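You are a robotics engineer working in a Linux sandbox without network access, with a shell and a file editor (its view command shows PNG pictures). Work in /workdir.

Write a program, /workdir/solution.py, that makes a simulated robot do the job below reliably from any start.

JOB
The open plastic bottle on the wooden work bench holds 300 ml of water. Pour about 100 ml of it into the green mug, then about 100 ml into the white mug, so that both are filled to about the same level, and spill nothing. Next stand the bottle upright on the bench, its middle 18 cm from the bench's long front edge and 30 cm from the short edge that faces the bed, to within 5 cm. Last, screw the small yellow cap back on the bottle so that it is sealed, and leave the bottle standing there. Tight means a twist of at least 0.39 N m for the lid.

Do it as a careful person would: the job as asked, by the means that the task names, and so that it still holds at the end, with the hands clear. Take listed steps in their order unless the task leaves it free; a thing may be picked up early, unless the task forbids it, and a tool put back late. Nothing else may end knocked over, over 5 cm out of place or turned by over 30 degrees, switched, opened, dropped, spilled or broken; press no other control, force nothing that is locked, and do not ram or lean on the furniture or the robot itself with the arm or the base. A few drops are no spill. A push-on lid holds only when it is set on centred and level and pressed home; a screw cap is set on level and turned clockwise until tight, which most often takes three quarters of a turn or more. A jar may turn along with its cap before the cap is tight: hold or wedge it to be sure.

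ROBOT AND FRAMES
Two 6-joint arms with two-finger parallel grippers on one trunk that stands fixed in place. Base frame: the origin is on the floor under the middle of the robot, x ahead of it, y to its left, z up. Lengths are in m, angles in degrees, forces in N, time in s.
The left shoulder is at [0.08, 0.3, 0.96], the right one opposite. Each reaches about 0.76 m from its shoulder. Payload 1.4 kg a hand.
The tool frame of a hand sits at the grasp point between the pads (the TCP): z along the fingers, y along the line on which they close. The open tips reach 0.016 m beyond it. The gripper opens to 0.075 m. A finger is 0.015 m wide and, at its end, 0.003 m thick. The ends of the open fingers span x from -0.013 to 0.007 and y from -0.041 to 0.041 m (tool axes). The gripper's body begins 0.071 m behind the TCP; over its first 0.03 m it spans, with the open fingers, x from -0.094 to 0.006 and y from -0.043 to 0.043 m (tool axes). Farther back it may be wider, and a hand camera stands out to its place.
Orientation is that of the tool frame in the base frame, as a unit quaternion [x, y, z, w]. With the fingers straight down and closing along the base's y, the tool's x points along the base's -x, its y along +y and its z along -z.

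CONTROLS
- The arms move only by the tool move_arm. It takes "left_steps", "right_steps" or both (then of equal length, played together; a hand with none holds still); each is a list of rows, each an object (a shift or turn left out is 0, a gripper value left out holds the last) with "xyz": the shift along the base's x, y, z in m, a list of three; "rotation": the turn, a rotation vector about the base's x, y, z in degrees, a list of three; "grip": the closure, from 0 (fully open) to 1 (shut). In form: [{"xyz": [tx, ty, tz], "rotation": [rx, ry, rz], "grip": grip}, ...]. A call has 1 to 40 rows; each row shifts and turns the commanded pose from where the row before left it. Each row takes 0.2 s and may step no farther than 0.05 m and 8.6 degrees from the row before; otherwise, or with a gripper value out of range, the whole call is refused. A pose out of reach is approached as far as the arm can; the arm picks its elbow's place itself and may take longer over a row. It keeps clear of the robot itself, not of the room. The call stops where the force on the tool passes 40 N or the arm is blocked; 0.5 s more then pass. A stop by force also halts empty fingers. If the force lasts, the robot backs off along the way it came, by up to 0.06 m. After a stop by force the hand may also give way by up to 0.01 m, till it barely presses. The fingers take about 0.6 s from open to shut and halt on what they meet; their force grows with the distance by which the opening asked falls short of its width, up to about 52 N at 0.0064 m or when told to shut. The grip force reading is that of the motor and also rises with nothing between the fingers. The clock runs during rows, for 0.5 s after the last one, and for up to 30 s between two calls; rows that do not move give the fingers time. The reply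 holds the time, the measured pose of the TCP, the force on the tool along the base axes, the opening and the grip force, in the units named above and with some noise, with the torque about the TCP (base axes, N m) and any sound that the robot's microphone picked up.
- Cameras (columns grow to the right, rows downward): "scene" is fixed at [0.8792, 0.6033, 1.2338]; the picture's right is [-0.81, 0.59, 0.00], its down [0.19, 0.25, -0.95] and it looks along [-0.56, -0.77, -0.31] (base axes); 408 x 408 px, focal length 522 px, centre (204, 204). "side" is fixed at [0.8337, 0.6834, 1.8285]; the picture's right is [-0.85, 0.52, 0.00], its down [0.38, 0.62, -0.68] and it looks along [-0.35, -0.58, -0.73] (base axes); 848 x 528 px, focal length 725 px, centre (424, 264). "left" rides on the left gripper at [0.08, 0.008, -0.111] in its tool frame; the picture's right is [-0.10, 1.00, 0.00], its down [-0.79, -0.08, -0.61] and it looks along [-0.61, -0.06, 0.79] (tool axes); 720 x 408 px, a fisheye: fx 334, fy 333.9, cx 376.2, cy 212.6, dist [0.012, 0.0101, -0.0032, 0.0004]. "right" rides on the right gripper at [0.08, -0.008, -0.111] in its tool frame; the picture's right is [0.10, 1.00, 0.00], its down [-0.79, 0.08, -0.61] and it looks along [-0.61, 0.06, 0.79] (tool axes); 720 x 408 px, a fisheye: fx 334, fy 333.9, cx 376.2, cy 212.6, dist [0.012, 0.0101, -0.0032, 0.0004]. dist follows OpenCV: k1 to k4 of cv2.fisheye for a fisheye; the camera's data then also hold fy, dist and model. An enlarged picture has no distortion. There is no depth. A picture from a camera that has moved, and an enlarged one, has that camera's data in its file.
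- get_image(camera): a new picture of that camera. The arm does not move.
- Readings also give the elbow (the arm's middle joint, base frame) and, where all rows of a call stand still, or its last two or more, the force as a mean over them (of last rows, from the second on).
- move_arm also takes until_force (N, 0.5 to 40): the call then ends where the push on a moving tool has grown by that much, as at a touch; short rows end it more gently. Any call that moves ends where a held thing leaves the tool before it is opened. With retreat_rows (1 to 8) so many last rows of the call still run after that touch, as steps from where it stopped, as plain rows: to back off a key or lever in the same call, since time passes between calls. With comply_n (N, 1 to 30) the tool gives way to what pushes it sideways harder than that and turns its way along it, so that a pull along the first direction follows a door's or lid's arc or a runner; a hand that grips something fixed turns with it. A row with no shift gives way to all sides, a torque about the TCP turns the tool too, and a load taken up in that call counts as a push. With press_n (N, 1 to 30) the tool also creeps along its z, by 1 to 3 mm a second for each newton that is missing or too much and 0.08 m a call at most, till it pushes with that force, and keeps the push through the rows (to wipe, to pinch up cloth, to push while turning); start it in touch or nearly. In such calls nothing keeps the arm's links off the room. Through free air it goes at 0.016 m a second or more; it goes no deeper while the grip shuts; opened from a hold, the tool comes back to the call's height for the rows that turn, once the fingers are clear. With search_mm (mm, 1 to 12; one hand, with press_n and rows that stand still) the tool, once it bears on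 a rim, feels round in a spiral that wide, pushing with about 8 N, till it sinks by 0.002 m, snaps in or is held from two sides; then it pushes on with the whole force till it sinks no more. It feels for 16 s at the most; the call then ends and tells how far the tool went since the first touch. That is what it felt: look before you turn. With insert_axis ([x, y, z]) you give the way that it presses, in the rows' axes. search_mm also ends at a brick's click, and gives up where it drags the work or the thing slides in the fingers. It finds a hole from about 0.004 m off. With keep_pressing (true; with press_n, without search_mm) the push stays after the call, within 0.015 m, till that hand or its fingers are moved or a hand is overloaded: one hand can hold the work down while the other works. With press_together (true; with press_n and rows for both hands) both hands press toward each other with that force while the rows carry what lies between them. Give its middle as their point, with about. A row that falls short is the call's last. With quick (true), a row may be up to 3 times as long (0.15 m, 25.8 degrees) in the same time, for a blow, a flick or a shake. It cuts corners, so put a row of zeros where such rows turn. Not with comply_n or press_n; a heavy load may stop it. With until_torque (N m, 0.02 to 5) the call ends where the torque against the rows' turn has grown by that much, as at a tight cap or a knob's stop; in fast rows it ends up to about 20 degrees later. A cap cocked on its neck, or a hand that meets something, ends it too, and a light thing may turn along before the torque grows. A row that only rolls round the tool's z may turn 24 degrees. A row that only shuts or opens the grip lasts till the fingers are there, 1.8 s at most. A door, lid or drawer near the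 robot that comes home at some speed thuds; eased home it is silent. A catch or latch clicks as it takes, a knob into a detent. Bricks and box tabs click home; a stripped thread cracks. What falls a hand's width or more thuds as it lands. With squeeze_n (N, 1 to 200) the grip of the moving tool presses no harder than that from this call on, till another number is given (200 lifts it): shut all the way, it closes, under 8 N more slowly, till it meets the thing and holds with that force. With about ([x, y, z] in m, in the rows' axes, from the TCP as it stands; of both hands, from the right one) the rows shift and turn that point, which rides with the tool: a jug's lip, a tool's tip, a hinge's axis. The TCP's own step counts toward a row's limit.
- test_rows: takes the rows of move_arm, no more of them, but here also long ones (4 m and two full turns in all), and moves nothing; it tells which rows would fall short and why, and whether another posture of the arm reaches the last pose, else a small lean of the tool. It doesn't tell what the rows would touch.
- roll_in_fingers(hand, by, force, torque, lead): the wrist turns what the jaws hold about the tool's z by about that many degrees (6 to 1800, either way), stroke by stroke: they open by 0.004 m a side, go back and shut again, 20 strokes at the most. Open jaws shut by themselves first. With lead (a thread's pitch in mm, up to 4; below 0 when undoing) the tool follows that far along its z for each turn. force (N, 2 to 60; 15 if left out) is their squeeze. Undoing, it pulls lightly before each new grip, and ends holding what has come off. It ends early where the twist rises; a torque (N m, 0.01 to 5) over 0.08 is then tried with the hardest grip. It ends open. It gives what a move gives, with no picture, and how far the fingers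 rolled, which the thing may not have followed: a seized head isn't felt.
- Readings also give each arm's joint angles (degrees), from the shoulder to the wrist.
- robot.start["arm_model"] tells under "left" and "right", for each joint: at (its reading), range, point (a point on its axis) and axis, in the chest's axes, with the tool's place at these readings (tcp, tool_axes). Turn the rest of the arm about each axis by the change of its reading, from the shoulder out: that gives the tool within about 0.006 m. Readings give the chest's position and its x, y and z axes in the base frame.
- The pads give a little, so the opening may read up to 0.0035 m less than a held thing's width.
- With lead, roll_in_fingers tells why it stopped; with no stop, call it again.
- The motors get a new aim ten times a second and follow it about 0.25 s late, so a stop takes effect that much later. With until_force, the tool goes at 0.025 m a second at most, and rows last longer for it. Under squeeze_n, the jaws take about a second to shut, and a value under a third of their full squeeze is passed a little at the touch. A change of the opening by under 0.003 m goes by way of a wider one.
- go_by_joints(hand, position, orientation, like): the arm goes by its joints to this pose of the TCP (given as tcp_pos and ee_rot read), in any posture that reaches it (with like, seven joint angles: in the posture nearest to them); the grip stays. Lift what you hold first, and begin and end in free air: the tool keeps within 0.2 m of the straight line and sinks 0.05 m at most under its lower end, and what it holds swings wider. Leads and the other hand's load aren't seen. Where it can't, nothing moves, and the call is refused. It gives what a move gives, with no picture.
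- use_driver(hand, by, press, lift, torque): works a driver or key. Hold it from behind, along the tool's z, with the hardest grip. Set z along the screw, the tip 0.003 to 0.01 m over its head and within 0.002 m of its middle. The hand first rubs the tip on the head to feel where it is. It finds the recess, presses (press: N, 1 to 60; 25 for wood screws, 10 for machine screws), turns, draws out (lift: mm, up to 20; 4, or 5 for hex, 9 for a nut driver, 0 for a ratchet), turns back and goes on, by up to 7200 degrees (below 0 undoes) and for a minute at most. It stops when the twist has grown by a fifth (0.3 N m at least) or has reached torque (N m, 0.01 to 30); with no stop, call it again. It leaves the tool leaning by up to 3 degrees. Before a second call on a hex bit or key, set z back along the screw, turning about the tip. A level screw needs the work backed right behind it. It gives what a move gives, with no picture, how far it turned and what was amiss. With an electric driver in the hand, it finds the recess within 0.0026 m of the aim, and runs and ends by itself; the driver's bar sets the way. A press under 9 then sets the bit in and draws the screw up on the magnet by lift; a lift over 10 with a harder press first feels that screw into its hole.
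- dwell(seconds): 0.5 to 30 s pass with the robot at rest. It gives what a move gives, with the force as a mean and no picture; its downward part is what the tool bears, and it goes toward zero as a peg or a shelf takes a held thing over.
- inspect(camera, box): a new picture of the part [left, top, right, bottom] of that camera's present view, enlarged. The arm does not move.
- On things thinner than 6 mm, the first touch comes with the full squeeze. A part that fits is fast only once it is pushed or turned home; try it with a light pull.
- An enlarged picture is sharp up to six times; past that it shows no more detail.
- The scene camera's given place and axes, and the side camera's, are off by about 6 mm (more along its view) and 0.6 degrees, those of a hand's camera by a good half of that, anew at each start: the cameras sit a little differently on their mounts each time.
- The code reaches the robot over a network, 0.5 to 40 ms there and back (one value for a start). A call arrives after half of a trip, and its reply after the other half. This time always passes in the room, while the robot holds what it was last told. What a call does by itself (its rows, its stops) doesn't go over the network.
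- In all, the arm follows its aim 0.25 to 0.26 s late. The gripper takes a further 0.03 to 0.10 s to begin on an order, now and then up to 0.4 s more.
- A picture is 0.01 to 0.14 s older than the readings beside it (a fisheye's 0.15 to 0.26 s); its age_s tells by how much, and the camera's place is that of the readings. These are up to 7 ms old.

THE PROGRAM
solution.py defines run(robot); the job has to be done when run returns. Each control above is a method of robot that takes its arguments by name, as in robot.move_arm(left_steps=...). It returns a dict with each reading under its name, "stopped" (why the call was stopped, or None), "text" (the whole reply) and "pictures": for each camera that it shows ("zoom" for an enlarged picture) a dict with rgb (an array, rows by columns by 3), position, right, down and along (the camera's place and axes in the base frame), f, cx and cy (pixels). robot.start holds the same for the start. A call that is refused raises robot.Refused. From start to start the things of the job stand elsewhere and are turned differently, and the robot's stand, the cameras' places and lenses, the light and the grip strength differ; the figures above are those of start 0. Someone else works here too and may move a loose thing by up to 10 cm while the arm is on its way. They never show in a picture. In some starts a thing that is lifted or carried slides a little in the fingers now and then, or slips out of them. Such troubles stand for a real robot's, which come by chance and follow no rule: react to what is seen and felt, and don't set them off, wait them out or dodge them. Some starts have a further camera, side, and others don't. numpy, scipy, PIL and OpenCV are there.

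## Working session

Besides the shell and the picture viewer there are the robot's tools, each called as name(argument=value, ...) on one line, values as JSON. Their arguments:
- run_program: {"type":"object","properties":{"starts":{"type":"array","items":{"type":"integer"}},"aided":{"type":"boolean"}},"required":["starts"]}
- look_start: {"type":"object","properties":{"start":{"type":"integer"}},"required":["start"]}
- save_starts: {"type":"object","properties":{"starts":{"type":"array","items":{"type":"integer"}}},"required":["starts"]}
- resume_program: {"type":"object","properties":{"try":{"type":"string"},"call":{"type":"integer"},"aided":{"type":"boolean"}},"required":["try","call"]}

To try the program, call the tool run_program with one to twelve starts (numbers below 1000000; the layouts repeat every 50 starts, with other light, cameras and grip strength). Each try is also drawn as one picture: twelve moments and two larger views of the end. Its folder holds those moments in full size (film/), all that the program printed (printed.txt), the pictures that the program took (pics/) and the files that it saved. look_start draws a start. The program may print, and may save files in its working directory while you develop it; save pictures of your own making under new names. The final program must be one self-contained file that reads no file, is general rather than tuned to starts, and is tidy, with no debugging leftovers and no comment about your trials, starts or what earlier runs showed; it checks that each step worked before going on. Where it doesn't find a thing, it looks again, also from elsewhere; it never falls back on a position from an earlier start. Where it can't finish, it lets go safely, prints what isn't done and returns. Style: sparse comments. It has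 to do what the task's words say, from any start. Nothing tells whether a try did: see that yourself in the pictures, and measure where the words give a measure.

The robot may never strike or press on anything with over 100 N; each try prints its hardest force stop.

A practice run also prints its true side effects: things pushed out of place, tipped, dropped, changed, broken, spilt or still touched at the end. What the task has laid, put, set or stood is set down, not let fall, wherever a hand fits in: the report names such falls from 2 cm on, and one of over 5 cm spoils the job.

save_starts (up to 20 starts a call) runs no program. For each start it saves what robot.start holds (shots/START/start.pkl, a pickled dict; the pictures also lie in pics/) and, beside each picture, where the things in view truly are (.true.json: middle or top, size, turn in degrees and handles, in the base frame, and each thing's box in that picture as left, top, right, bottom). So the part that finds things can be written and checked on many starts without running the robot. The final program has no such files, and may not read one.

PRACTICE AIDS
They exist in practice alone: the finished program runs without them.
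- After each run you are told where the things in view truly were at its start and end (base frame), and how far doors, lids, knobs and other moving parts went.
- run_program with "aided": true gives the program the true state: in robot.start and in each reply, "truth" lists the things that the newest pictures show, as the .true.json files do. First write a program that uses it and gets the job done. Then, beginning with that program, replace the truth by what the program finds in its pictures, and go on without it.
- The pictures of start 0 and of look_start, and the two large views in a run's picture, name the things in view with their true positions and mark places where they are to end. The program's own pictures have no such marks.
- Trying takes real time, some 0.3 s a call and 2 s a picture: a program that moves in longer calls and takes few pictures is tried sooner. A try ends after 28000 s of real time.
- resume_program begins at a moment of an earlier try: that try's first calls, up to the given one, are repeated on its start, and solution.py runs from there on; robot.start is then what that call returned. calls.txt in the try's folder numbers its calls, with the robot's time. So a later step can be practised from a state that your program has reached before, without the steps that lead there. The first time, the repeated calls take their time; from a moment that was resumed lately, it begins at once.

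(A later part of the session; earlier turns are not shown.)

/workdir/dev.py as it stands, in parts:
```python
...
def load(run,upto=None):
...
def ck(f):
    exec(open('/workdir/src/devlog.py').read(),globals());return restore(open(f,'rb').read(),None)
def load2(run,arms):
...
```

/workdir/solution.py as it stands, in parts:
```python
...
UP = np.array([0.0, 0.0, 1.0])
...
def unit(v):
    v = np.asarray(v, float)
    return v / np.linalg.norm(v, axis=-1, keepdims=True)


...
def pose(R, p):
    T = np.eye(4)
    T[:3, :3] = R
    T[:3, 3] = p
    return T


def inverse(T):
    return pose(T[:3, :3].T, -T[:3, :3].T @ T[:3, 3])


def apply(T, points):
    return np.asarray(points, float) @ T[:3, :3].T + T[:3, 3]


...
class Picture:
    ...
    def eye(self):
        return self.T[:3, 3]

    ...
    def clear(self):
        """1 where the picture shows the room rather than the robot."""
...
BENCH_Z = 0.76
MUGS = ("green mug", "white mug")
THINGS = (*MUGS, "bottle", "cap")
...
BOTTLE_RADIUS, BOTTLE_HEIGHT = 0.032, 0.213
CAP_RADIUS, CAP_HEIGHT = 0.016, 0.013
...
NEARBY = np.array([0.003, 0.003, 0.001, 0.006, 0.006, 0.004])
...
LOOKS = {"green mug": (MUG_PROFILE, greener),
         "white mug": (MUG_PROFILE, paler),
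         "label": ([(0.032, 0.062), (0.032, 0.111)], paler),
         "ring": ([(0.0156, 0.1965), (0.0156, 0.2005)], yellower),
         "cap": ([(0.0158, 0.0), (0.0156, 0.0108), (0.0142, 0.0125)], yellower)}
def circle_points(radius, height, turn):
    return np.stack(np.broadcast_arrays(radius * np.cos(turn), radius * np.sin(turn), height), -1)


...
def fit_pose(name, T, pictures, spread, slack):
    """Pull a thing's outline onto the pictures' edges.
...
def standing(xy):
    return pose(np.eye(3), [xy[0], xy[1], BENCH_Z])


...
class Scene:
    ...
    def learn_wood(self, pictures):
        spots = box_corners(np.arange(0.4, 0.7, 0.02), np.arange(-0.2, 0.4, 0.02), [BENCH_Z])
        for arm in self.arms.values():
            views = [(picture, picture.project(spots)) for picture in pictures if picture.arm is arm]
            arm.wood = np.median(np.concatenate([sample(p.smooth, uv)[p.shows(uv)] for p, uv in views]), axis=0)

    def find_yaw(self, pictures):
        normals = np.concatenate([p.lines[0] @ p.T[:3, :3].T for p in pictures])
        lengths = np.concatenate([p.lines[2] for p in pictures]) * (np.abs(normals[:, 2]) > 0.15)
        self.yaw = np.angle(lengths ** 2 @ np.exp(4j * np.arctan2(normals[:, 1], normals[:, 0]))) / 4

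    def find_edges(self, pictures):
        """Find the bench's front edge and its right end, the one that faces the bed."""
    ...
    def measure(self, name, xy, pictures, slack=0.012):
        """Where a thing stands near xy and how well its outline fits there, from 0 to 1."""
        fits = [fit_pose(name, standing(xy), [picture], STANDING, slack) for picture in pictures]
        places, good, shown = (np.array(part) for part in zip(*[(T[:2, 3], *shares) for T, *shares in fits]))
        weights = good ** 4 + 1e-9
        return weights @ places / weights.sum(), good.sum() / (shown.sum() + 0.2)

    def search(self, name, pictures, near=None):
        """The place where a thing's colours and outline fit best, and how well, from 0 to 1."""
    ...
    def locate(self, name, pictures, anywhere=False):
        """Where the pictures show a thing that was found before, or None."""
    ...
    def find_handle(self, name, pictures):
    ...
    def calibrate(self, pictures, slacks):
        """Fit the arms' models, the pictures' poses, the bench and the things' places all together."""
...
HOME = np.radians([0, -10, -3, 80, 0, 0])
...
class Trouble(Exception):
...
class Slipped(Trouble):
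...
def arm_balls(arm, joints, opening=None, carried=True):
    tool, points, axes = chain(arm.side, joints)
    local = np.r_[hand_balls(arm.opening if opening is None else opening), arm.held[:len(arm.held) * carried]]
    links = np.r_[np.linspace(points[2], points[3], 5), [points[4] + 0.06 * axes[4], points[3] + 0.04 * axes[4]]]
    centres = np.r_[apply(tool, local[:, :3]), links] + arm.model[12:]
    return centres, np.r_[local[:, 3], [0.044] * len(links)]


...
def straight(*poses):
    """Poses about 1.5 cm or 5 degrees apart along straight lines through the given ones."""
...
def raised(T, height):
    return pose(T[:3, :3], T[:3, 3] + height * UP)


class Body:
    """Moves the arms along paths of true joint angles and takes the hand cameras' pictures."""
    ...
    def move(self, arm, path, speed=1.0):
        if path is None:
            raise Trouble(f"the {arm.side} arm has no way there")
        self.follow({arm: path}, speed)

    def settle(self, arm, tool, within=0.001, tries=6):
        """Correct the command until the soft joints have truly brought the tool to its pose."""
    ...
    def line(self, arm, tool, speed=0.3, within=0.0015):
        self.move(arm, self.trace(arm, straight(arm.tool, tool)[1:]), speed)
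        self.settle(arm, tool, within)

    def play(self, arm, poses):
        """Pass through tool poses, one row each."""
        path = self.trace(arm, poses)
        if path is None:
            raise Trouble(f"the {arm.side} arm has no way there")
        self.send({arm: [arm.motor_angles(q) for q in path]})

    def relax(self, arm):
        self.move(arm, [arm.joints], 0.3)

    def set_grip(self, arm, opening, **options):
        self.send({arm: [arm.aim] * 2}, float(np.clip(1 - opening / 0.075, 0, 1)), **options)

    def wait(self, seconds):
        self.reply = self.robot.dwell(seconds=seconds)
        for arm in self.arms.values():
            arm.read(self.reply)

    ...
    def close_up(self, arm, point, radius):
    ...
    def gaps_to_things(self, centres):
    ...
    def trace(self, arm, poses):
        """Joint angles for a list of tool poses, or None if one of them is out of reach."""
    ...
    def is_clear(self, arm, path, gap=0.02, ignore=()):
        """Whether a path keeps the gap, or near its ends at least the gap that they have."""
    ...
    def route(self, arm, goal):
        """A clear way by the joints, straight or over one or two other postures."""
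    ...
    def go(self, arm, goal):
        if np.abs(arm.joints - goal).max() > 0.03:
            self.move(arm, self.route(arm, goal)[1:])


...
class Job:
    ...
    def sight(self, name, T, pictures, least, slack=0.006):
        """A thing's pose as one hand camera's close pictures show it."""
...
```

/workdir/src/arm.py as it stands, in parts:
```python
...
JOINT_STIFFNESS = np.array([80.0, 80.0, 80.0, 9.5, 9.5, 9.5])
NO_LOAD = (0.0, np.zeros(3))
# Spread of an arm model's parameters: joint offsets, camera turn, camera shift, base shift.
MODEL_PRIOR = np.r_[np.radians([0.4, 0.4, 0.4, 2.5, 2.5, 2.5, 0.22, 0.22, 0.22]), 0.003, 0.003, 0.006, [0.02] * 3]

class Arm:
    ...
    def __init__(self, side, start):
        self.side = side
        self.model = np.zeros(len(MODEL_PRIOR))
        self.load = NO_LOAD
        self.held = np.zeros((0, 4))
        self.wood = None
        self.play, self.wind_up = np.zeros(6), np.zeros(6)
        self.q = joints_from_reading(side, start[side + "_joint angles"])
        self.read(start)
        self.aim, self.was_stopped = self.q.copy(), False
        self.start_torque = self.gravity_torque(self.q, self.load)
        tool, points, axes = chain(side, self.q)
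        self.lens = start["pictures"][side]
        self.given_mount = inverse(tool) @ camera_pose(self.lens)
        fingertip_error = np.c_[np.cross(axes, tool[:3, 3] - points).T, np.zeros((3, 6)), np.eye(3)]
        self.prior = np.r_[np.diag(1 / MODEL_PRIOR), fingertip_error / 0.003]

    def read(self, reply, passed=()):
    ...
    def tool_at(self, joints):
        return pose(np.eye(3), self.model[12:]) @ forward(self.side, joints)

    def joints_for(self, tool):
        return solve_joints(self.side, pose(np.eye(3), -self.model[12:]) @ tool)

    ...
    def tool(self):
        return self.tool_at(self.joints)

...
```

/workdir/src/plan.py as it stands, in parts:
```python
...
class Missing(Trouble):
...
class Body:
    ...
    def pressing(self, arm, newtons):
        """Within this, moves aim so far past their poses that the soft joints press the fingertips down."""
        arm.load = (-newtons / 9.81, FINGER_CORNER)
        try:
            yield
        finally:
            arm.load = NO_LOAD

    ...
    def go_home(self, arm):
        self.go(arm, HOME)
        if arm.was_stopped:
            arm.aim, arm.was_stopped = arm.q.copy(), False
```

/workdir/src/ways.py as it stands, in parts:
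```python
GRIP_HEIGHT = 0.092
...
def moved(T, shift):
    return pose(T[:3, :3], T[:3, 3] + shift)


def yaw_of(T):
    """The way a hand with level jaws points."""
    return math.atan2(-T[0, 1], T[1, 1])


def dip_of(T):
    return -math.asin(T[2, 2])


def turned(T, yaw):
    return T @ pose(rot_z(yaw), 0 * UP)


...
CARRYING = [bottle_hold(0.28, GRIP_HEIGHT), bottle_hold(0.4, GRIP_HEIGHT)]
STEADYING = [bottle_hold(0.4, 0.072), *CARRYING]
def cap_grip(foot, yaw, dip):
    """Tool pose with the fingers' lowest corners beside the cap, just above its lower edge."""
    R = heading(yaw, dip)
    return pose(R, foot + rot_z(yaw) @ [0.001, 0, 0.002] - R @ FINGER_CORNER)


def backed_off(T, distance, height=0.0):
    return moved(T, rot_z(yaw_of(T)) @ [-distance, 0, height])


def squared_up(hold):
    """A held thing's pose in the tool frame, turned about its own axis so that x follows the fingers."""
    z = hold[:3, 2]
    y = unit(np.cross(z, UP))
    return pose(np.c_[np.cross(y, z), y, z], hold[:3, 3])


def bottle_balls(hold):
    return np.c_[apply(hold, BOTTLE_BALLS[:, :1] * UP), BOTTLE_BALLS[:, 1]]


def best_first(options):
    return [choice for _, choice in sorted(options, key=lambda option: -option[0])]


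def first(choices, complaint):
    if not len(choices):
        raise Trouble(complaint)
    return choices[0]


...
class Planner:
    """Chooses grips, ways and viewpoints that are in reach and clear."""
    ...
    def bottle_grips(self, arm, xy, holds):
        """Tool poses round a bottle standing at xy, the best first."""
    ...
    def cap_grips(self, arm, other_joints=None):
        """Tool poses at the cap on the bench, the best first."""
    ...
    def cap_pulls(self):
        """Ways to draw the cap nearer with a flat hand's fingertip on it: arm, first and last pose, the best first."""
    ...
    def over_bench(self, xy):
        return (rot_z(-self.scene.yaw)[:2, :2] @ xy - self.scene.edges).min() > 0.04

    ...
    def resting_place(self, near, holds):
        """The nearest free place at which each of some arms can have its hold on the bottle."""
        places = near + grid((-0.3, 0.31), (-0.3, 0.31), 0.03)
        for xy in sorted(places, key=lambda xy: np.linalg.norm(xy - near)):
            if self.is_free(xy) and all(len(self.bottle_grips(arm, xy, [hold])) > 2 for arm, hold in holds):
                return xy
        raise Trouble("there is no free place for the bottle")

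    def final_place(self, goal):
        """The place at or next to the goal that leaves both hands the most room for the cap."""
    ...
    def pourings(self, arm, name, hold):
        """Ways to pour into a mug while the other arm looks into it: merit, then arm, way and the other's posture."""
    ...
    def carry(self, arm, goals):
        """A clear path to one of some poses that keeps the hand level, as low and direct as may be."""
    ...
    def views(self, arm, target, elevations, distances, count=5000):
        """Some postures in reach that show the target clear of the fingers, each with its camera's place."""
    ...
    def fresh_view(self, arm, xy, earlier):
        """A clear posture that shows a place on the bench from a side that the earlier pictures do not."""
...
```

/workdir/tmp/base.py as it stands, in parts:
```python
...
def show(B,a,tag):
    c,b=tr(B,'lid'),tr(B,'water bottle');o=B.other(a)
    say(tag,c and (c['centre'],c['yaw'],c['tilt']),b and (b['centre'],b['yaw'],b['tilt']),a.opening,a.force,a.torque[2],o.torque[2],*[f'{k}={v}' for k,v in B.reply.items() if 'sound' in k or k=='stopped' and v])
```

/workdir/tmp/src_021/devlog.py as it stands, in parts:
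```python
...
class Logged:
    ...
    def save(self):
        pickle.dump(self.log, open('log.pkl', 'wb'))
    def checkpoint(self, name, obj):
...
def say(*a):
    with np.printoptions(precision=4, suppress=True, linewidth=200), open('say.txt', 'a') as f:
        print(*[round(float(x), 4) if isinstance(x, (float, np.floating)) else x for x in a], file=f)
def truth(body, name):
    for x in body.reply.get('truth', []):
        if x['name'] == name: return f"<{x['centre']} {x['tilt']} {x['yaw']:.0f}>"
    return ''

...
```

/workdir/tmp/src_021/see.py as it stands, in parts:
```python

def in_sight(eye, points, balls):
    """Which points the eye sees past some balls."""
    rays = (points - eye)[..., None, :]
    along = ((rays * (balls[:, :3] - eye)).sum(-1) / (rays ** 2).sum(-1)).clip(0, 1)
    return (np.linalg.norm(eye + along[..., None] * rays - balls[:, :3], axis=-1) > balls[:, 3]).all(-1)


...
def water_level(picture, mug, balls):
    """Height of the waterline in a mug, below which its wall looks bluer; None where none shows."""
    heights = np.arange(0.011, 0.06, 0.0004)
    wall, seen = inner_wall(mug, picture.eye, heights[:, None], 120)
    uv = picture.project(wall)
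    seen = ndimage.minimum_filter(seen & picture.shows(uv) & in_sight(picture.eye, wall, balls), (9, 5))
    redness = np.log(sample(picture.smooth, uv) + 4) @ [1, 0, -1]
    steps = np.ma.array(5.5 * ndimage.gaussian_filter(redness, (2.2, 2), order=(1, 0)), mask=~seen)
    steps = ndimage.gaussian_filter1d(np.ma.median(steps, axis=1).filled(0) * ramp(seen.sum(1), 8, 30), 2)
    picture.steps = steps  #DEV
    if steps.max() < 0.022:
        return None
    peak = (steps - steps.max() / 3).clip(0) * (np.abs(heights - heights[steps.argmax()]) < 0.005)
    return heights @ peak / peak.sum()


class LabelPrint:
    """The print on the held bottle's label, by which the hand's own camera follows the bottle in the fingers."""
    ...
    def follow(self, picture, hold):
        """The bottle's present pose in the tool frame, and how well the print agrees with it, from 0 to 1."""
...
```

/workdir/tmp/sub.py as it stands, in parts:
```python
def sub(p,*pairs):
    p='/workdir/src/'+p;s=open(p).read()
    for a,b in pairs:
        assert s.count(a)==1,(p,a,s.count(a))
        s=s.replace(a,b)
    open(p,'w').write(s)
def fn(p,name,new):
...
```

```bash
cd /workdir; cat > src/task.py <<'E'


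# Joint angles from which each hand camera looks over the bench and at the room's straight edges.
SURVEY = {
    "left": [[-12, -26, 7, 82, 24, 24], [-75, -30, 6, 77, 48, 73], [-63, -72, 55, 38, 44, 110],
             [-24, -3, 17, 36, 36, 111], [29, 25, -42, 79, -31, 111], [40, -32, 21, 64, -21, 82],
             [40, -57, 48, 49, -59, -103], [-19, -10, 8, 69, -35, -18]],
    "right": [[59, -17, 9, 79, -34, 5], [51, -18, 22, 43, -57, -97], [97, -51, 30, 80, -71, -73],
              [-5, -57, 35, 60, -4, -75], [-16, 29, -42, 74, 18, -98], [-40, -1, 3, 63, 33, -102],
              [-12, -31, 21, 80, 41, -33], [-6, 4, 2, 81, 48, 37]]}
PORTION = 100.0
MUG_FLOOR, ML_PER_METRE = 0.0065, 3700.0
# The full bottle begins to run at about this many degrees of tilt, and gives so many ml for each further one.
FIRST_DROP, ML_PER_DEGREE = 82.3, 21.0
SCREWING_DIP = math.radians(42)
CAP_OPENING = 0.05
TIGHT = 0.62


class Job:
    """What the robot knows and holds, how it keeps that up to date, and how it handles the bottle."""

    def __init__(self, robot):
        self.body = Body(robot)
        self.scene, self.planner = self.body.scene, Planner(self.body)
        self.arms = list(self.body.arms.values())
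        self.survey_pictures = []
        self.poured = dict.fromkeys(MUGS, 0.0)
        self.carrier = self.hold = self.first_hold = self.label = None
        self.closing = Closing(self)

    @property
    def free_arms(self):
        return [arm for arm in self.arms if arm not in (self.carrier, self.closing.holder, self.closing.capper)]

    def survey(self):
        """Look round, calibrate the arms and find the bench and the things; a repeat adds other views."""
        body, scene, pictures = self.body, self.scene, self.survey_pictures
        if not pictures:
            body.follow({arm: body.trace(arm, straight(arm.tool, raised(arm.tool, 0.1))) + [HOME] for arm in self.arms})
        share = 0.8 ** (len(pictures) // 18)
        for postures in [*zip(*[np.radians(SURVEY[arm.side]) for arm in self.arms]), (HOME, HOME)]:
            body.follow({arm: [HOME + share * (q - HOME)] for arm, q in zip(self.arms, postures)})
            pictures += [body.picture(arm) for arm in self.arms]
        scene.edges, scene.place = None, {}
        scene.learn_wood(pictures)
        scene.find_yaw(pictures)
        scene.calibrate(pictures, np.geomspace(0.06, 0.003, 12))
        scene.find_edges(pictures)
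        if scene.edges is None:
            raise Trouble("the bench's edges do not show")
        for name in THINGS:
            xy, score = scene.search(name, pictures)
            say(name, xy, score)  #DEV
            if score < 0.35:
                raise Trouble(f"the {name} does not show")
            scene.place[name] = xy
        scene.calibrate(pictures, np.array([12, 12, 8, 8, 5, 5, 2, 2, 2]) / 1000)
        for name in MUGS:
            scene.find_handle(name, pictures)
        say("survey", *scene.place.values(), scene.goal)  #DEV
        pictures.clear()

    def review(self, pictures, tolerance, anywhere=False):
        """Bring the things' places up to date; return the names of those seen and of those that have moved."""
        seen, moved_things = [], []
        for name, known in list(self.scene.place.items()):
            xy = self.scene.locate(name, pictures, anywhere)
            if xy is not None:
                seen.append(name)
                if np.linalg.norm(xy - known) > tolerance:
                    self.scene.place[name] = xy
                    self.scene.handle.pop(name, None)
                    moved_things.append(name)
        say("  review", len(self.body.robot.log), len(pictures), *[self.scene.scores[n] if n in self.scene.place else "-" for n in THINGS])  #DEV
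        return seen, moved_things

    def look_again(self, *needed):
        """Look at the bench from more and more places, until the needed things show."""
        body, scene = self.body, self.scene
        pictures, doubtful = [], []
        for attempt in range(5):
            for arm in self.free_arms:
                body.go(arm, self.planner.fresh_view(arm, scene.place[doubtful[0]], pictures) if doubtful else HOME)
                pictures.append(body.picture(arm))
            seen, moved_things = self.review(pictures, 0.009, attempt > 1)
            doubtful = [name for name in needed if name not in seen] + moved_things
            doubtful += [name for name in MUGS if name not in scene.handle and not attempt]
            if not doubtful:
                break
        for arm in self.free_arms:
            body.go_home(arm)
        for name in seen:
            if name in needed or name in set(MUGS) - set(scene.handle):
                scene.place[name] = scene.measure(name, scene.place[name], pictures)[0]
                if name in MUGS:
                    scene.find_handle(name, pictures)
        for name in set(needed) - set(seen):
            raise Missing(name)

    def watch(self):
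        """Make sure that what is held is still in the hand and that nothing has been moved."""
        if self.carrier:
            self.check_hold()
        self.closing.check_cap_held()
        if self.free_arms:
            for name in self.review([self.body.picture(arm) for arm in self.free_arms], 0.018)[1]:
                raise Missing(name)

    def travel(self, arm, path, speed=1.0):
        """Follow a path, near the things in short legs with a look after each."""
        if path is None:
            raise Trouble(f"the {arm.side} arm has no clear way")
        while len(path) > 1:
            centres, radii = arm_balls(arm, path[0])
            gap = min((gap - radii).min() for gap in self.body.gaps_to_things(centres).values())
            covered = [np.linalg.norm(arm.tool_at(q)[:3, 3] - arm.tool_at(path[0])[:3, 3]) for q in path]
            end = next((k for k, length in enumerate(covered[:-2]) if length > max(0.055, gap - 0.05)), len(path) - 1)
            self.body.move(arm, path[1:end + 1], speed)
            path = path[end:]
            self.watch()

    def grip_bottle(self, arm, grip, squeeze):
        body, bottle = self.body, standing(self.scene.place["bottle"])
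        body.set_grip(arm, 0.075)
        self.travel(arm, body.route(arm, arm.joints_for(backed_off(grip, 0.085, 0.02))))
        for distance, within in ((0.045, 0.004), (0.0, 0.002)):
            seen = sight("label", bottle, body.close_up(arm, apply(bottle, 0.085 * UP), 0.055), 0.7)
            if seen is None:
                raise Missing("bottle")
            grip = standing(seen[:2, 3]) @ inverse(bottle) @ grip
            bottle, self.scene.place["bottle"] = standing(seen[:2, 3]), seen[:2, 3]
            body.line(arm, backed_off(grip, distance), 0.3, within)
        body.set_grip(arm, 0, squeeze_n=squeeze)
        say("grip", arm.side, arm.opening, arm.squeeze, truth(body, "water bottle"))  #DEV
        if not 0.048 < arm.opening < 0.068:
            raise Missing("bottle")

    def let_go(self, arm):
        """Open a hand at the bottle and take it away."""
        body = self.body
        body.relax(arm)
        body.set_grip(arm, 0.075)
        start = arm.tool
        for steps in ([(0.045, 0), (0.085, 0.02)], [(0.03, 0.05), (0.07, 0.08)], [(0, 0.15)], [(0.04, 0.15)]):
            path = body.trace(arm, straight(start, *[backed_off(start, *step) for step in steps]))
            if path and body.is_clear(arm, path, 0.004, ["bottle"]):
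                body.move(arm, path, 0.4)
                return

    def take_bottle(self, arm):
        """Get the bottle into this hand, by way of the bench if the other one has it or alone reaches it."""
        other = self.body.other(arm)
        if self.carrier is arm:
            return
        if not self.carrier and not self.planner.bottle_grips(arm, self.scene.place["bottle"], CARRYING):
            self.pick_up_bottle(other)
        if self.carrier:
            near = ((other.tool @ self.hold)[:2, 3] + 2 * self.scene.goal) / 3
            self.stand_bottle(self.planner.resting_place(near, [(each, self.hold_for(each)) for each in self.arms]))
        self.pick_up_bottle(arm)

    def hold_for(self, arm):
        return squared_up(self.hold) if arm is self.carrier else CARRYING[0]

    def pick_up_bottle(self, arm):
        body, place = self.body, self.scene.place
        self.grip_bottle(arm, first(self.planner.bottle_grips(arm, place["bottle"], CARRYING), "the bottle is out of reach"), 45)
        self.carrier, self.hold = arm, inverse(arm.tool) @ turned(standing(place.pop("bottle")), yaw_of(arm.tool))
        self.hold[1, 3] -= apply(self.hold, GRIP_HEIGHT * UP)[1]
        self.first_hold = self.hold
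        self.label = LabelPrint(self.label_picture(), self.hold)
        self.weigh_in()
        body.line(arm, raised(arm.tool, 0.02), 0.3, 0.008)
        self.check_hold()

    def weigh_in(self):
        self.carrier.held = bottle_balls(self.hold)
        self.carrier.load = (0.32 - sum(self.poured.values()) / 1000, apply(self.hold, 0.065 * UP))

    def label_picture(self):
        return self.body.close_up(self.carrier, apply(self.carrier.tool @ self.first_hold, 0.075 * UP), 0.058)

    def check_hold(self):
        hold, agreement = self.label.follow(self.label_picture(), self.hold)
        change = inverse(self.first_hold) @ hold
        slide = np.linalg.norm(apply(change, GRIP_HEIGHT * UP) - GRIP_HEIGHT * UP)
        say("  hold", len(self.body.robot.log), agreement, slide, math.degrees(math.acos(min(1, change[2, 2]))), self.carrier.opening, apply(self.carrier.tool @ hold, 0.1065 * UP), np.degrees(np.arccos((self.carrier.tool @ hold)[2, 2])), truth(self.body, "water bottle"))  #DEV
        if agreement > 0.4:
            self.hold = hold
            self.weigh_in()
        if agreement < 0.5 or slide > 0.012 or change[2, 2] < math.cos(0.12) or self.carrier.opening < 0.045:
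            raise Slipped("the bottle has slipped in the fingers")

    def way_down(self, xy):
        grips = self.planner.bottle_grips(self.carrier, xy, [squared_up(self.hold)])
        return self.planner.carry(self.carrier, [raised(grip, 0.02) for grip in grips[:4]])

    def stand_bottle(self, xy):
        self.travel(self.carrier, self.way_down(xy), 0.6)
        self.put_down()

    def rescue_bottle(self):
        """Stand a bottle that is not held as it should be at the nearest free place."""
        arm = self.carrier
        bottle = arm.tool @ self.hold
        if arm.opening < 0.015 or (bottle[2, 3] < BENCH_Z + 0.005 and bottle[2, 2] > math.cos(0.14)):
            self.put_down(upright=False)
            return
        if bottle[2, 3] > BENCH_Z + 0.03 or not self.planner.over_bench(bottle[:2, 3]):
            xy = self.planner.resting_place(bottle[:2, 3], [(arm, squared_up(self.hold))])
            self.body.move(arm, self.way_down(xy), 0.5)
        self.put_down()

    def put_down(self, upright=True):
        """Lower the bottle until the bench bears it, and leave it there."""
        body, arm = self.body, self.carrier
        hold, grip = squared_up(self.hold), arm.tool
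        if upright:
            grip = turned(standing(apply(arm.tool @ hold, GRIP_HEIGHT * UP)), yaw_of(arm.tool)) @ inverse(hold)
            body.line(arm, raised(grip, 0.006), 0.2, 0.003)
        for sink in np.arange(0.001, 0.03, 0.005):
            height = arm.tool[2, 3]
            arm.load = (arm.load[0] * 0.4 * upright, arm.load[1])
            body.move(arm, body.trace(arm, [raised(grip, -sink)]), 0.1)
            say("  down", sink, arm.tool[2, 3] - grip[2, 3], truth(body, "water bottle"))  #DEV
            if arm.opening < 0.015 or arm.tool[2, 3] > max(height - 0.0015, grip[2, 3] - sink + 0.003):
                break
        self.scene.place["bottle"] = (arm.tool @ hold)[:2, 3]
        self.carrier, arm.load, arm.held = None, NO_LOAD, NOTHING
        self.let_go(arm)
        self.look_again("bottle")
        say("stood", self.scene.place["bottle"], truth(body, "water bottle"))  #DEV

    def fill(self, name):
        planner, body = self.planner, self.body
        portion = np.mean([PORTION] + [volume for mug, volume in self.poured.items() if mug != name and volume])
        if self.poured[name] > portion - 8:
            return
        ways = [(merit + 0.08 * (arm is (self.carrier or body.arms["right"])), way) for arm in self.arms
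                for merit, way in planner.pourings(arm, name, self.hold_for(arm))]
        arm = first(best_first(ways), f"there is no way to pour into the {name}")[0]
        self.take_bottle(arm)
        for _, way, view in best_first(planner.pourings(arm, name, self.hold_for(arm))):
            path = planner.carry(arm, [way.bottle(0) @ inverse(self.hold_for(arm))])
            if path:
                say("fill", name, arm.side, np.degrees([way.azimuth, way.spin]))  #DEV
                self.travel(arm, path, 0.6)
                body.go(body.other(arm), view)
                body.robot.checkpoint("pour", (self, name, way, portion))  #DEV
                Pour(self, name, way).run(portion)
                body.go_home(body.other(arm))
                return
        raise Slipped(f"this grip gives no way to pour into the {name}")

    def place_bottle(self):
        """Stand the bottle at its place, unless it is there already."""
        scene = self.scene
        if self.carrier or np.linalg.norm(scene.place["bottle"] - scene.goal) > 0.043:
            xy = self.planner.final_place(scene.goal)
            arms = [(arm is self.carrier, arm) for arm in self.arms if self.planner.bottle_grips(arm, xy, [self.hold_for(arm)])]
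            self.take_bottle(first(best_first(arms), "the bottle's place is out of reach"))
            self.stand_bottle(xy)
        if np.linalg.norm(scene.place["bottle"] - scene.goal) > 0.043:
            raise Trouble("the bottle does not stand at its place")

    def recover(self, trouble):
        """Get the hands into a known state and look at the bench again."""
        if self.carrier and (isinstance(trouble, Slipped) or self.carrier.opening < 0.045):
            self.rescue_bottle()
        self.closing.back_off()
        for arm in self.free_arms:
            if self.body.gaps_to_things(arm.tool[None, :3, 3]).get("bottle", 1) < 0.03:
                self.let_go(arm)
            self.body.set_grip(arm, 0.075)
        if self.free_arms:
            self.look_again(*[trouble.name] if isinstance(trouble, Missing) else [])

    def persist(self, step, *arguments):
        """Do a step; after a trouble, recover and begin it anew."""
        trouble = None
        for _ in range(3 if step == self.survey else 9):
            try:
                if trouble and step != self.survey:
                    self.recover(trouble)
                return step(*arguments)
            except Trouble as error:
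                print(f"Trouble: {error}.")
                say("TROUBLE", len(self.body.robot.log), self.body.reply["time"], error)  #DEV
                trouble = error
        raise trouble

    def give_up(self):
        """Set down what is held and take the hands away, as far as that can be done."""
        with suppress(Trouble):
            if self.carrier:
                self.rescue_bottle()
        for step in (self.closing.lay_cap_down, self.closing.back_off):
            with suppress(Trouble):
                step()
        for arm in self.free_arms if self.scene.edges is not None else []:
            with suppress(Trouble):
                self.body.go_home(arm)


class Pour:
    """Tips the bottle over a mug, while the other hand's camera watches the water rise."""

    def __init__(self, job, name, way):
        self.job, self.body, self.name, self.way = job, job.body, name, way
        self.arm, self.watcher = job.carrier, job.body.other(job.carrier)
        self.mug = standing(job.scene.place[name])
        self.tilt, self.drift = 0.0, np.zeros(3)

    def tip(self, tilt, speed):
        """Tip the bottle to this many degrees, and learn how far its mouth then is from where it should be."""
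        hold = squared_up(self.job.hold)
        tilts = np.radians(np.linspace(self.tilt, tilt, 2 + int(abs(tilt - self.tilt) / 4))[1:])
        poses = [moved(self.way.bottle(t) @ inverse(hold), self.drift) for t in tilts]
        self.body.move(self.arm, self.body.trace(self.arm, poses), speed)
        self.tilt = tilt
        miss = apply(self.way.bottle(tilts[-1]) - self.arm.tool @ hold, BOTTLE_HEIGHT * UP)
        self.drift = np.clip(self.drift + 0.5 * (miss - miss.clip(-0.001, 0.001)), -0.02, 0.02)
        self.miss = miss  #DEV

    def volume(self):
        """Millilitres that the mug is seen to hold, or None."""
        picture = self.body.close_up(self.watcher, apply(self.mug, 0.065 * UP), 0.072)
        self.mug = sight(self.name, self.mug, picture, 1.0)
        if self.mug is None or np.linalg.norm(self.mug[:2, 3] - self.way.mug) > 0.012:
            raise Missing(self.name)
        level = water_level(picture, self.mug, bottle_balls(self.arm.tool @ self.job.hold))
        say("  level", len(self.body.robot.log), self.body.reply["time"], self.tilt, math.degrees(math.acos((self.arm.tool @ self.job.hold)[2, 2])), level and (level - MUG_FLOOR) * ML_PER_METRE, picture.steps.max(), getattr(self, "miss", 0), truth(self.body, "water bottle"))  #DEV
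        if level is None:
            return None
        self.job.poured[self.name] = (level - MUG_FLOOR) * ML_PER_METRE
        self.job.weigh_in()
        return self.job.poured[self.name]

    def tilt_for(self, volume):
        """About the tilt at which the flow ends with so much in this mug."""
        elsewhere = sum(poured for name, poured in self.job.poured.items() if name != self.name)
        return FIRST_DROP + (elsewhere + volume) / ML_PER_DEGREE

    def trickle(self, portion):
        """Tip on slowly until the water that is under way will make up the portion."""
        job, history = self.job, []
        for count in range(80):
            if self.volume() is not None:
                history.append((self.body.reply["time"], job.poured[self.name]))
            flow = np.clip(np.polyfit(*zip(*history[-4:]), 1)[0], 0, 15) if len(history) > 2 else 4.0
            missing = portion - job.poured[self.name]
            if missing < 0.6 * flow - 3:
                return
            if self.tilt > self.tilt_for(portion) + (3.5 if len(history) > 2 else 1.5):
                print(f"The water's level does not show well in the {self.name}; going by the bottle's tilt.")
                job.poured[self.name] = portion
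                return
            if count % 4 == 3 and missing > 25:
                job.check_hold()
            self.tip(self.tilt + np.clip((missing - 3 * flow) / 110, 0.13, 0.5), 0.3)

    def run(self, portion):
        job = self.job
        try:
            self.volume()
            for tilt in (55, 73):
                self.tip(tilt, 0.5)
                job.check_hold()
                self.volume()
            resume = self.tilt_for(job.poured[self.name]) - 1.0
            for _ in range(3):
                self.tip(resume, 0.12)
                self.trickle(portion)
                resume = self.tilt - 0.3
                self.tip(self.tilt - 9, 0.8)
                self.body.wait(1.0)
                self.volume()
                if job.poured[self.name] > portion - 8:
                    print(f"The {self.name} holds about {job.poured[self.name]:.0f} ml.")
                    return
            raise Trouble(f"the {self.name} is still short of water")
        finally:
            self.tip(0, 0.5)


class Closing:
    """One hand holds the standing bottle, while the other fetches the cap, seats it and screws it tight."""

    def __init__(self, job):
        self.job, self.body, self.scene, self.planner = job, job.body, job.scene, job.planner
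        self.holder = self.capper = None
        self.cap_hold = self.taken_from = self.cap_on = None
        self.tight = False

    def run(self):
        self.job.place_bottle()
        if not self.tight:
            if self.cap_on is not None:
                self.return_to_cap()
            else:
                if self.cap_hold is None:
                    self.fetch_cap()
                self.body.robot.checkpoint("seat", self.job)  #DEV
                self.seat_cap()
            self.screw_cap()
            self.back_off()
        self.job.look_again("bottle")
        self.job.place_bottle()

    def pull_cap(self):
        """Draw a cap that lies too far off to be gripped nearer."""
        body = self.body
        arm, start, end = first(self.planner.cap_pulls(), "the cap is out of reach")
        body.set_grip(arm, 0, squeeze_n=10)
        self.job.travel(arm, body.route(arm, arm.joints_for(raised(start, 0.04))))
        body.line(arm, raised(start, 0.003), 0.2, 0.002)
        say("pull", len(body.robot.log), truth(body, "lid"))  #DEV
        with body.pressing(arm, 3.5):
            body.move(arm, body.trace(arm, straight(start, end)), 0.1)
        body.line(arm, raised(arm.tool, 0.04), 0.2, 0.01)
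        say("pulled", truth(body, "lid"))  #DEV
        body.go_home(arm)
        body.set_grip(arm, 0.075)
        self.job.look_again("cap")

    def hold_bottle(self, arm, grip):
        self.job.grip_bottle(arm, grip, 200)
        self.holder = arm

    def fetch_cap(self):
        body = self.body
        for _ in range(3):
            if not any(self.planner.cap_grips(arm) for arm in self.job.arms):
                self.pull_cap()
        arm, (grip, *_), holding = first(self.planner.capping(self.scene.place["bottle"]), "the cap is out of reach")
        self.hold_bottle(body.other(arm), holding)
        body.set_grip(arm, 0.055)
        self.job.travel(arm, body.route(arm, arm.joints_for(backed_off(grip, 0.01, 0.05))))
        cap = standing(self.scene.place["cap"])
        for height, within, trust in ((0.012, 0.003, 0.6), (0.0, 0.001, 0.0)):
            cap = sight("cap", cap, body.close_up(arm, apply(cap, 0.006 * UP), 0.034), trust)
            if cap is None:
                raise Missing("cap")
            grip = cap_grip(cap[:3, 3], yaw_of(grip), dip_of(grip))
            body.line(arm, raised(grip, height), 0.2, within)
        body.set_grip(arm, 0, squeeze_n=45)
        self.capper, self.taken_from = arm, grip
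        self.cap_hold = inverse(arm.tool) @ turned(cap, yaw_of(grip))
        self.cap_hold[1, 3] = 0
        say("cap", arm.side, arm.opening, self.cap_hold[:3, 3], math.degrees(dip_of(grip)), truth(body, "lid"))  #DEV
        del self.scene.place["cap"]
        arm.held = np.array([[*apply(self.cap_hold, 0.006 * UP), CAP_RADIUS]])
        body.line(arm, backed_off(grip, 0.005, 0.03), 0.3, 0.01)
        self.check_cap_held()

    def check_cap_held(self):
        arm = self.capper
        if self.cap_hold is not None and not 0.026 < arm.opening < 0.035:
            self.scene.place["cap"] = arm.tool[:2, 3]
            self.capper, self.cap_hold, arm.held = None, None, NOTHING
            raise Missing("cap")

    def lay_cap_down(self):
        body, arm = self.body, self.capper
        if self.cap_hold is not None:
            body.go(arm, arm.joints_for(backed_off(self.taken_from, 0.01, 0.05)))
            body.line(arm, self.taken_from, 0.2, 0.002)
            body.set_grip(arm, 0.055)
            self.scene.place["cap"] = (arm.tool @ self.cap_hold)[:2, 3]
            self.cap_hold, arm.held = None, NOTHING

    def neck_picture(self, bottle):
        return self.body.close_up(self.capper, apply(bottle, 0.209 * UP), 0.034)

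    def seat_cap(self):
        """Press the cap lightly on the neck and circle, so that it finds its way over the rim."""
        body, arm, xy = self.body, self.capper, self.scene.place["bottle"]
        yaws = self.planner.stroke(arm, xy, dip_of(inverse(self.cap_hold)), self.holder.joints)
        yaw = first(yaws[len(yaws) // 2:], "there is no room at the bottle's neck")
        bottle = standing(xy)

        def over_neck(ahead, aside, height):
            return turned(bottle, yaw) @ pose(np.eye(3), [ahead, aside, BOTTLE_HEIGHT + height]) @ inverse(self.cap_hold)

        body.go(arm, arm.joints_for(over_neck(0, 0, 0.035)))
        for ahead in (0.0, 0.003, -0.003, 0.0):
            for height, within in ((0.012, 0.004), (0.003, 0.0012)):
                self.check_cap_held()
                bottle = sight("ring", bottle, self.neck_picture(bottle), 0.8)
                if bottle is None:
                    raise Trouble("the bottle's neck does not show")
                body.line(arm, over_neck(ahead, 0, height), 0.15, within)
            say("hover", (arm.tool @ self.cap_hold)[:3, 3], truth(body, "lid"), truth(body, "water bottle"))  #DEV
            share = np.linspace(0, 1, 40)
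            spiral = circle_points(0.01 * np.minimum(share / 0.85, (1 - share) / 0.15), -0.002, 34 * share)
            with body.pressing(arm, 2.5):
                body.move(arm, body.trace(arm, [over_neck(ahead, 0, -0.002)]), 0.1)
                say("press", (arm.tool @ self.cap_hold)[:3, 3], truth(body, "lid"), truth(body, "water bottle"))  #DEV
                body.play(arm, [over_neck(*point) for point in spiral + [ahead, 0, 0]])
                self.check_cap_held()
                picture, cap = self.neck_picture(bottle), arm.tool @ self.cap_hold
            seen = [sight("ring", bottle, picture, 0.0), sight("cap", cap, picture, 0.0)]
            ring, cap = [expected if T is None else T for T, expected in zip(seen, (bottle, cap))]
            say("seat", ahead, ring[2, 3] + BOTTLE_HEIGHT - cap[2, 3], cap[:3, 3], truth(body, "lid"), truth(body, "water bottle"))  #DEV
            if cap[2, 3] < ring[2, 3] + BOTTLE_HEIGHT - 0.0045:
                self.cap_on, self.cap_hold, arm.held = np.r_[ring[:2, 3], cap[2, 3]], None, NOTHING
                return
            body.line(arm, over_neck(0, 0, 0.02), 0.15, 0.01)
        raise Trouble("the cap does not go onto the neck")

    def return_to_cap(self):
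        """Take hold again of a bottle on which the cap sits already."""
        body, xy = self.body, self.scene.place["bottle"]
        ways = [(len(yaws), (arm, grip, yaws[0])) for arm in self.job.arms
                for grip, yaws in self.planner.holding_grips(body.other(arm), xy, SCREWING_DIP)]
        arm, grip, yaw = first(best_first(ways), "there is no room to turn the cap")
        self.hold_bottle(body.other(arm), grip)
        self.capper, self.cap_on[:2] = arm, self.scene.place["bottle"]
        body.go(arm, arm.joints_for(raised(cap_grip(self.cap_on, yaw, SCREWING_DIP), 0.04)))

    def twist(self):
        """The torque on the cap, as the mean of what the two wrists read about the bottle's axis."""
        about = [arm.torque[2] + np.cross(arm.tool[:3, 3] - self.cap_on, arm.force)[2] for arm in (self.capper, self.holder)]
        self.about = np.array(about)  #DEV
        return (about[0] - about[1]) / 2

    def grip_cap_on_neck(self, yaw):
        body, arm = self.body, self.capper
        body.relax(arm)
        body.set_grip(arm, CAP_OPENING)
        swing = np.linspace([yaw_of(arm.tool), dip_of(arm.tool)], [yaw, SCREWING_DIP], 12)
        body.move(arm, body.trace(arm, [cap_grip(self.cap_on, *angles) for angles in swing]), 0.7)
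        picture = self.neck_picture(standing(self.cap_on))
        ring, cap = sight("ring", standing(self.cap_on), picture, 0.4), sight("cap", pose(np.eye(3), self.cap_on), picture, 0.0)
        if ring is not None and cap is not None:
            self.cap_on = np.r_[ring[:2, 3], cap[2, 3]]
            say("  gap", cap[2, 3] - ring[2, 3])  #DEV
        body.settle(arm, cap_grip(self.cap_on, yaw, SCREWING_DIP), 0.0015)
        body.set_grip(arm, 0, squeeze_n=200)
        if not 0.0275 < arm.opening < 0.035:
            if cap is None:
                self.scene.place["cap"], self.cap_on = self.cap_on[:2], None
                raise Missing("cap")
            raise Trouble("the fingers have missed the cap")

    def screw_cap(self):
        """Turn the cap clockwise stroke by stroke, in smaller steps once it resists."""
        body, arm = self.body, self.capper
        yaws = self.planner.stroke(arm, self.cap_on[:2], SCREWING_DIP, self.holder.joints)
        if len(yaws) < 4:
            raise Trouble("there is no room to turn the cap")
        spare = max(len(yaws) - 15, 0) // 2
        begin, end = yaws[spare], yaws[-1 - spare]
        for stroke in range(math.ceil(math.radians(720) / (begin - end))):
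            self.grip_cap_on_neck(begin)
            yaw = begin
            while yaw > end + 0.01:
                yaw = max(yaw - (0.2 if self.twist() < 0.22 and yaw < begin else 0.05), end)
                body.move(arm, body.trace(arm, [cap_grip(self.cap_on - 0.003 * UP, yaw, SCREWING_DIP)]), 0.8)
                say("  turn", stroke, round(math.degrees(begin - yaw)), self.twist(), self.about, arm.opening, truth(body, "lid"), truth(body, "water bottle"))  #DEV
                if self.twist() > TIGHT:
                    print(f"The cap is tight, at a twist of about {self.twist():.2f} N m.")
                    self.tight = True
                    return
        raise Trouble("the cap does not get tight")

    def back_off(self):
        """Free both hands; a cap that is still held goes back to where it was."""
        with suppress(Missing):
            self.check_cap_held()
        self.lay_cap_down()
        if self.capper:
            arm = self.capper
            self.body.relax(arm)
            self.body.set_grip(arm, CAP_OPENING)
            self.capper = None
            self.body.line(arm, backed_off(arm.tool, 0.01, 0.04), 0.3, 0.01)
            self.body.go_home(arm)
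        if self.holder:
            arm, self.holder = self.holder, None
            self.job.let_go(arm)


def run(robot):
    robot = Logged(robot)  #DEV
    job = Job(robot)
    steps = [("find the things", job.survey),
             ("pour into the green mug", job.fill, "green mug"),
             ("pour into the white mug", job.fill, "white mug"),
             ("stand the bottle at its place", job.place_bottle),
             ("screw the cap on", job.closing.run)]
    steps = [s for k, s in enumerate(steps) if k not in SKIP]  #DEV
    try:
        while steps:
            job.persist(*steps[0][1:])
            steps.pop(0)
            robot.checkpoint(f"step{5 - len(SKIP) - len(steps)}", job)  #DEV
        print(f"The bottle stands {100 * np.linalg.norm(job.scene.place['bottle'] - job.scene.goal):.1f} cm from its place.")
    except Trouble as error:
        print(f"Giving up: {error}. Not done: {', '.join(step[0] for step in steps)}.")
        job.give_up()
    finally:  #DEV
        robot.save()  #DEV
E
python3 - <<'E'
exec(open('/workdir/tmp/sub.py').read())
sub('task.py',("""        for step in (self.closing.lay_cap_down, self.closing.back_off):
            with suppress(Trouble):
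                step()
""","""        with suppress(Trouble):
            self.closing.back_off()
"""))
sub('arm.py',("NO_LOAD = (0.0, np.zeros(3))\n","NO_LOAD = (0.0, np.zeros(3))\nNOTHING = np.zeros((0, 4))\n"),("self.held = np.zeros((0, 4))","self.held = NOTHING"))
sub('see.py',('''def in_sight(''','''def sight(name, T, picture, trust):
    """A thing's pose near T in a close picture, or None; its distance, told by its size, counts only by the trust."""
    seen, share, shown = fit_pose(name, T, picture, NEARBY, 0.007)
    say("  sight", name, T[:3, 3], seen[:3, 3], share, shown) if name not in MUGS or share < 0.4 else 0  #DEV
    if share < 0.2 + 0.1 * shown:
        return None
    ray = unit(apply(T, LOOKS[name][0][-1][1] * UP) - picture.eye)
    return moved(seen, (trust - 1) * ((seen[:3, 3] - T[:3, 3]) @ ray) * ray)


def in_sight('''),("if steps.max() < 0.022:","if steps.max() < 0.015:"))
fn('ways.py','capping','''
    def holding_grips(self, arm, xy, dip):
        """Tool poses round the standing bottle that leave the other hand a stroke at the cap, each with its yaws."""
        for T in self.bottle_grips(arm, xy, STEADYING):
            yaws = self.stroke(self.body.other(arm), xy, dip, arm.joints_for(T))
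            if len(yaws) > 4:
                yield T, yaws

    def capping(self, xy):
        """Ways to close the bottle at xy, the best first: the cap's arm, its grips, and the other's on the bottle."""
        options = []
        for arm in self.body.arms.values():
            holder, grips = self.body.other(arm), self.cap_grips(arm)
            for rank, (T, yaws) in enumerate(self.holding_grips(holder, xy, dip_of(grips[0])) if grips else []):
                free = self.cap_grips(arm, holder.joints_for(T))
                if free:
                    options.append((min(len(yaws), 13) + 0.3 * min(len(free), 20) - 0.2 * rank, (arm, free, T)))
                    if len(yaws) >= 13:
                        break
        return best_first(options)
''')
open('/workdir/src/devlog.py','a').write("\nSKIP = ()\n")
open('/workdir/tmp/nopour.py','w').write("\nSKIP = (1, 2)\n")
E
./build.sh tmp/nopour.py; python3 -m pyflakes solution.py 2>/dev/null | head
```

```text
(no output)
```

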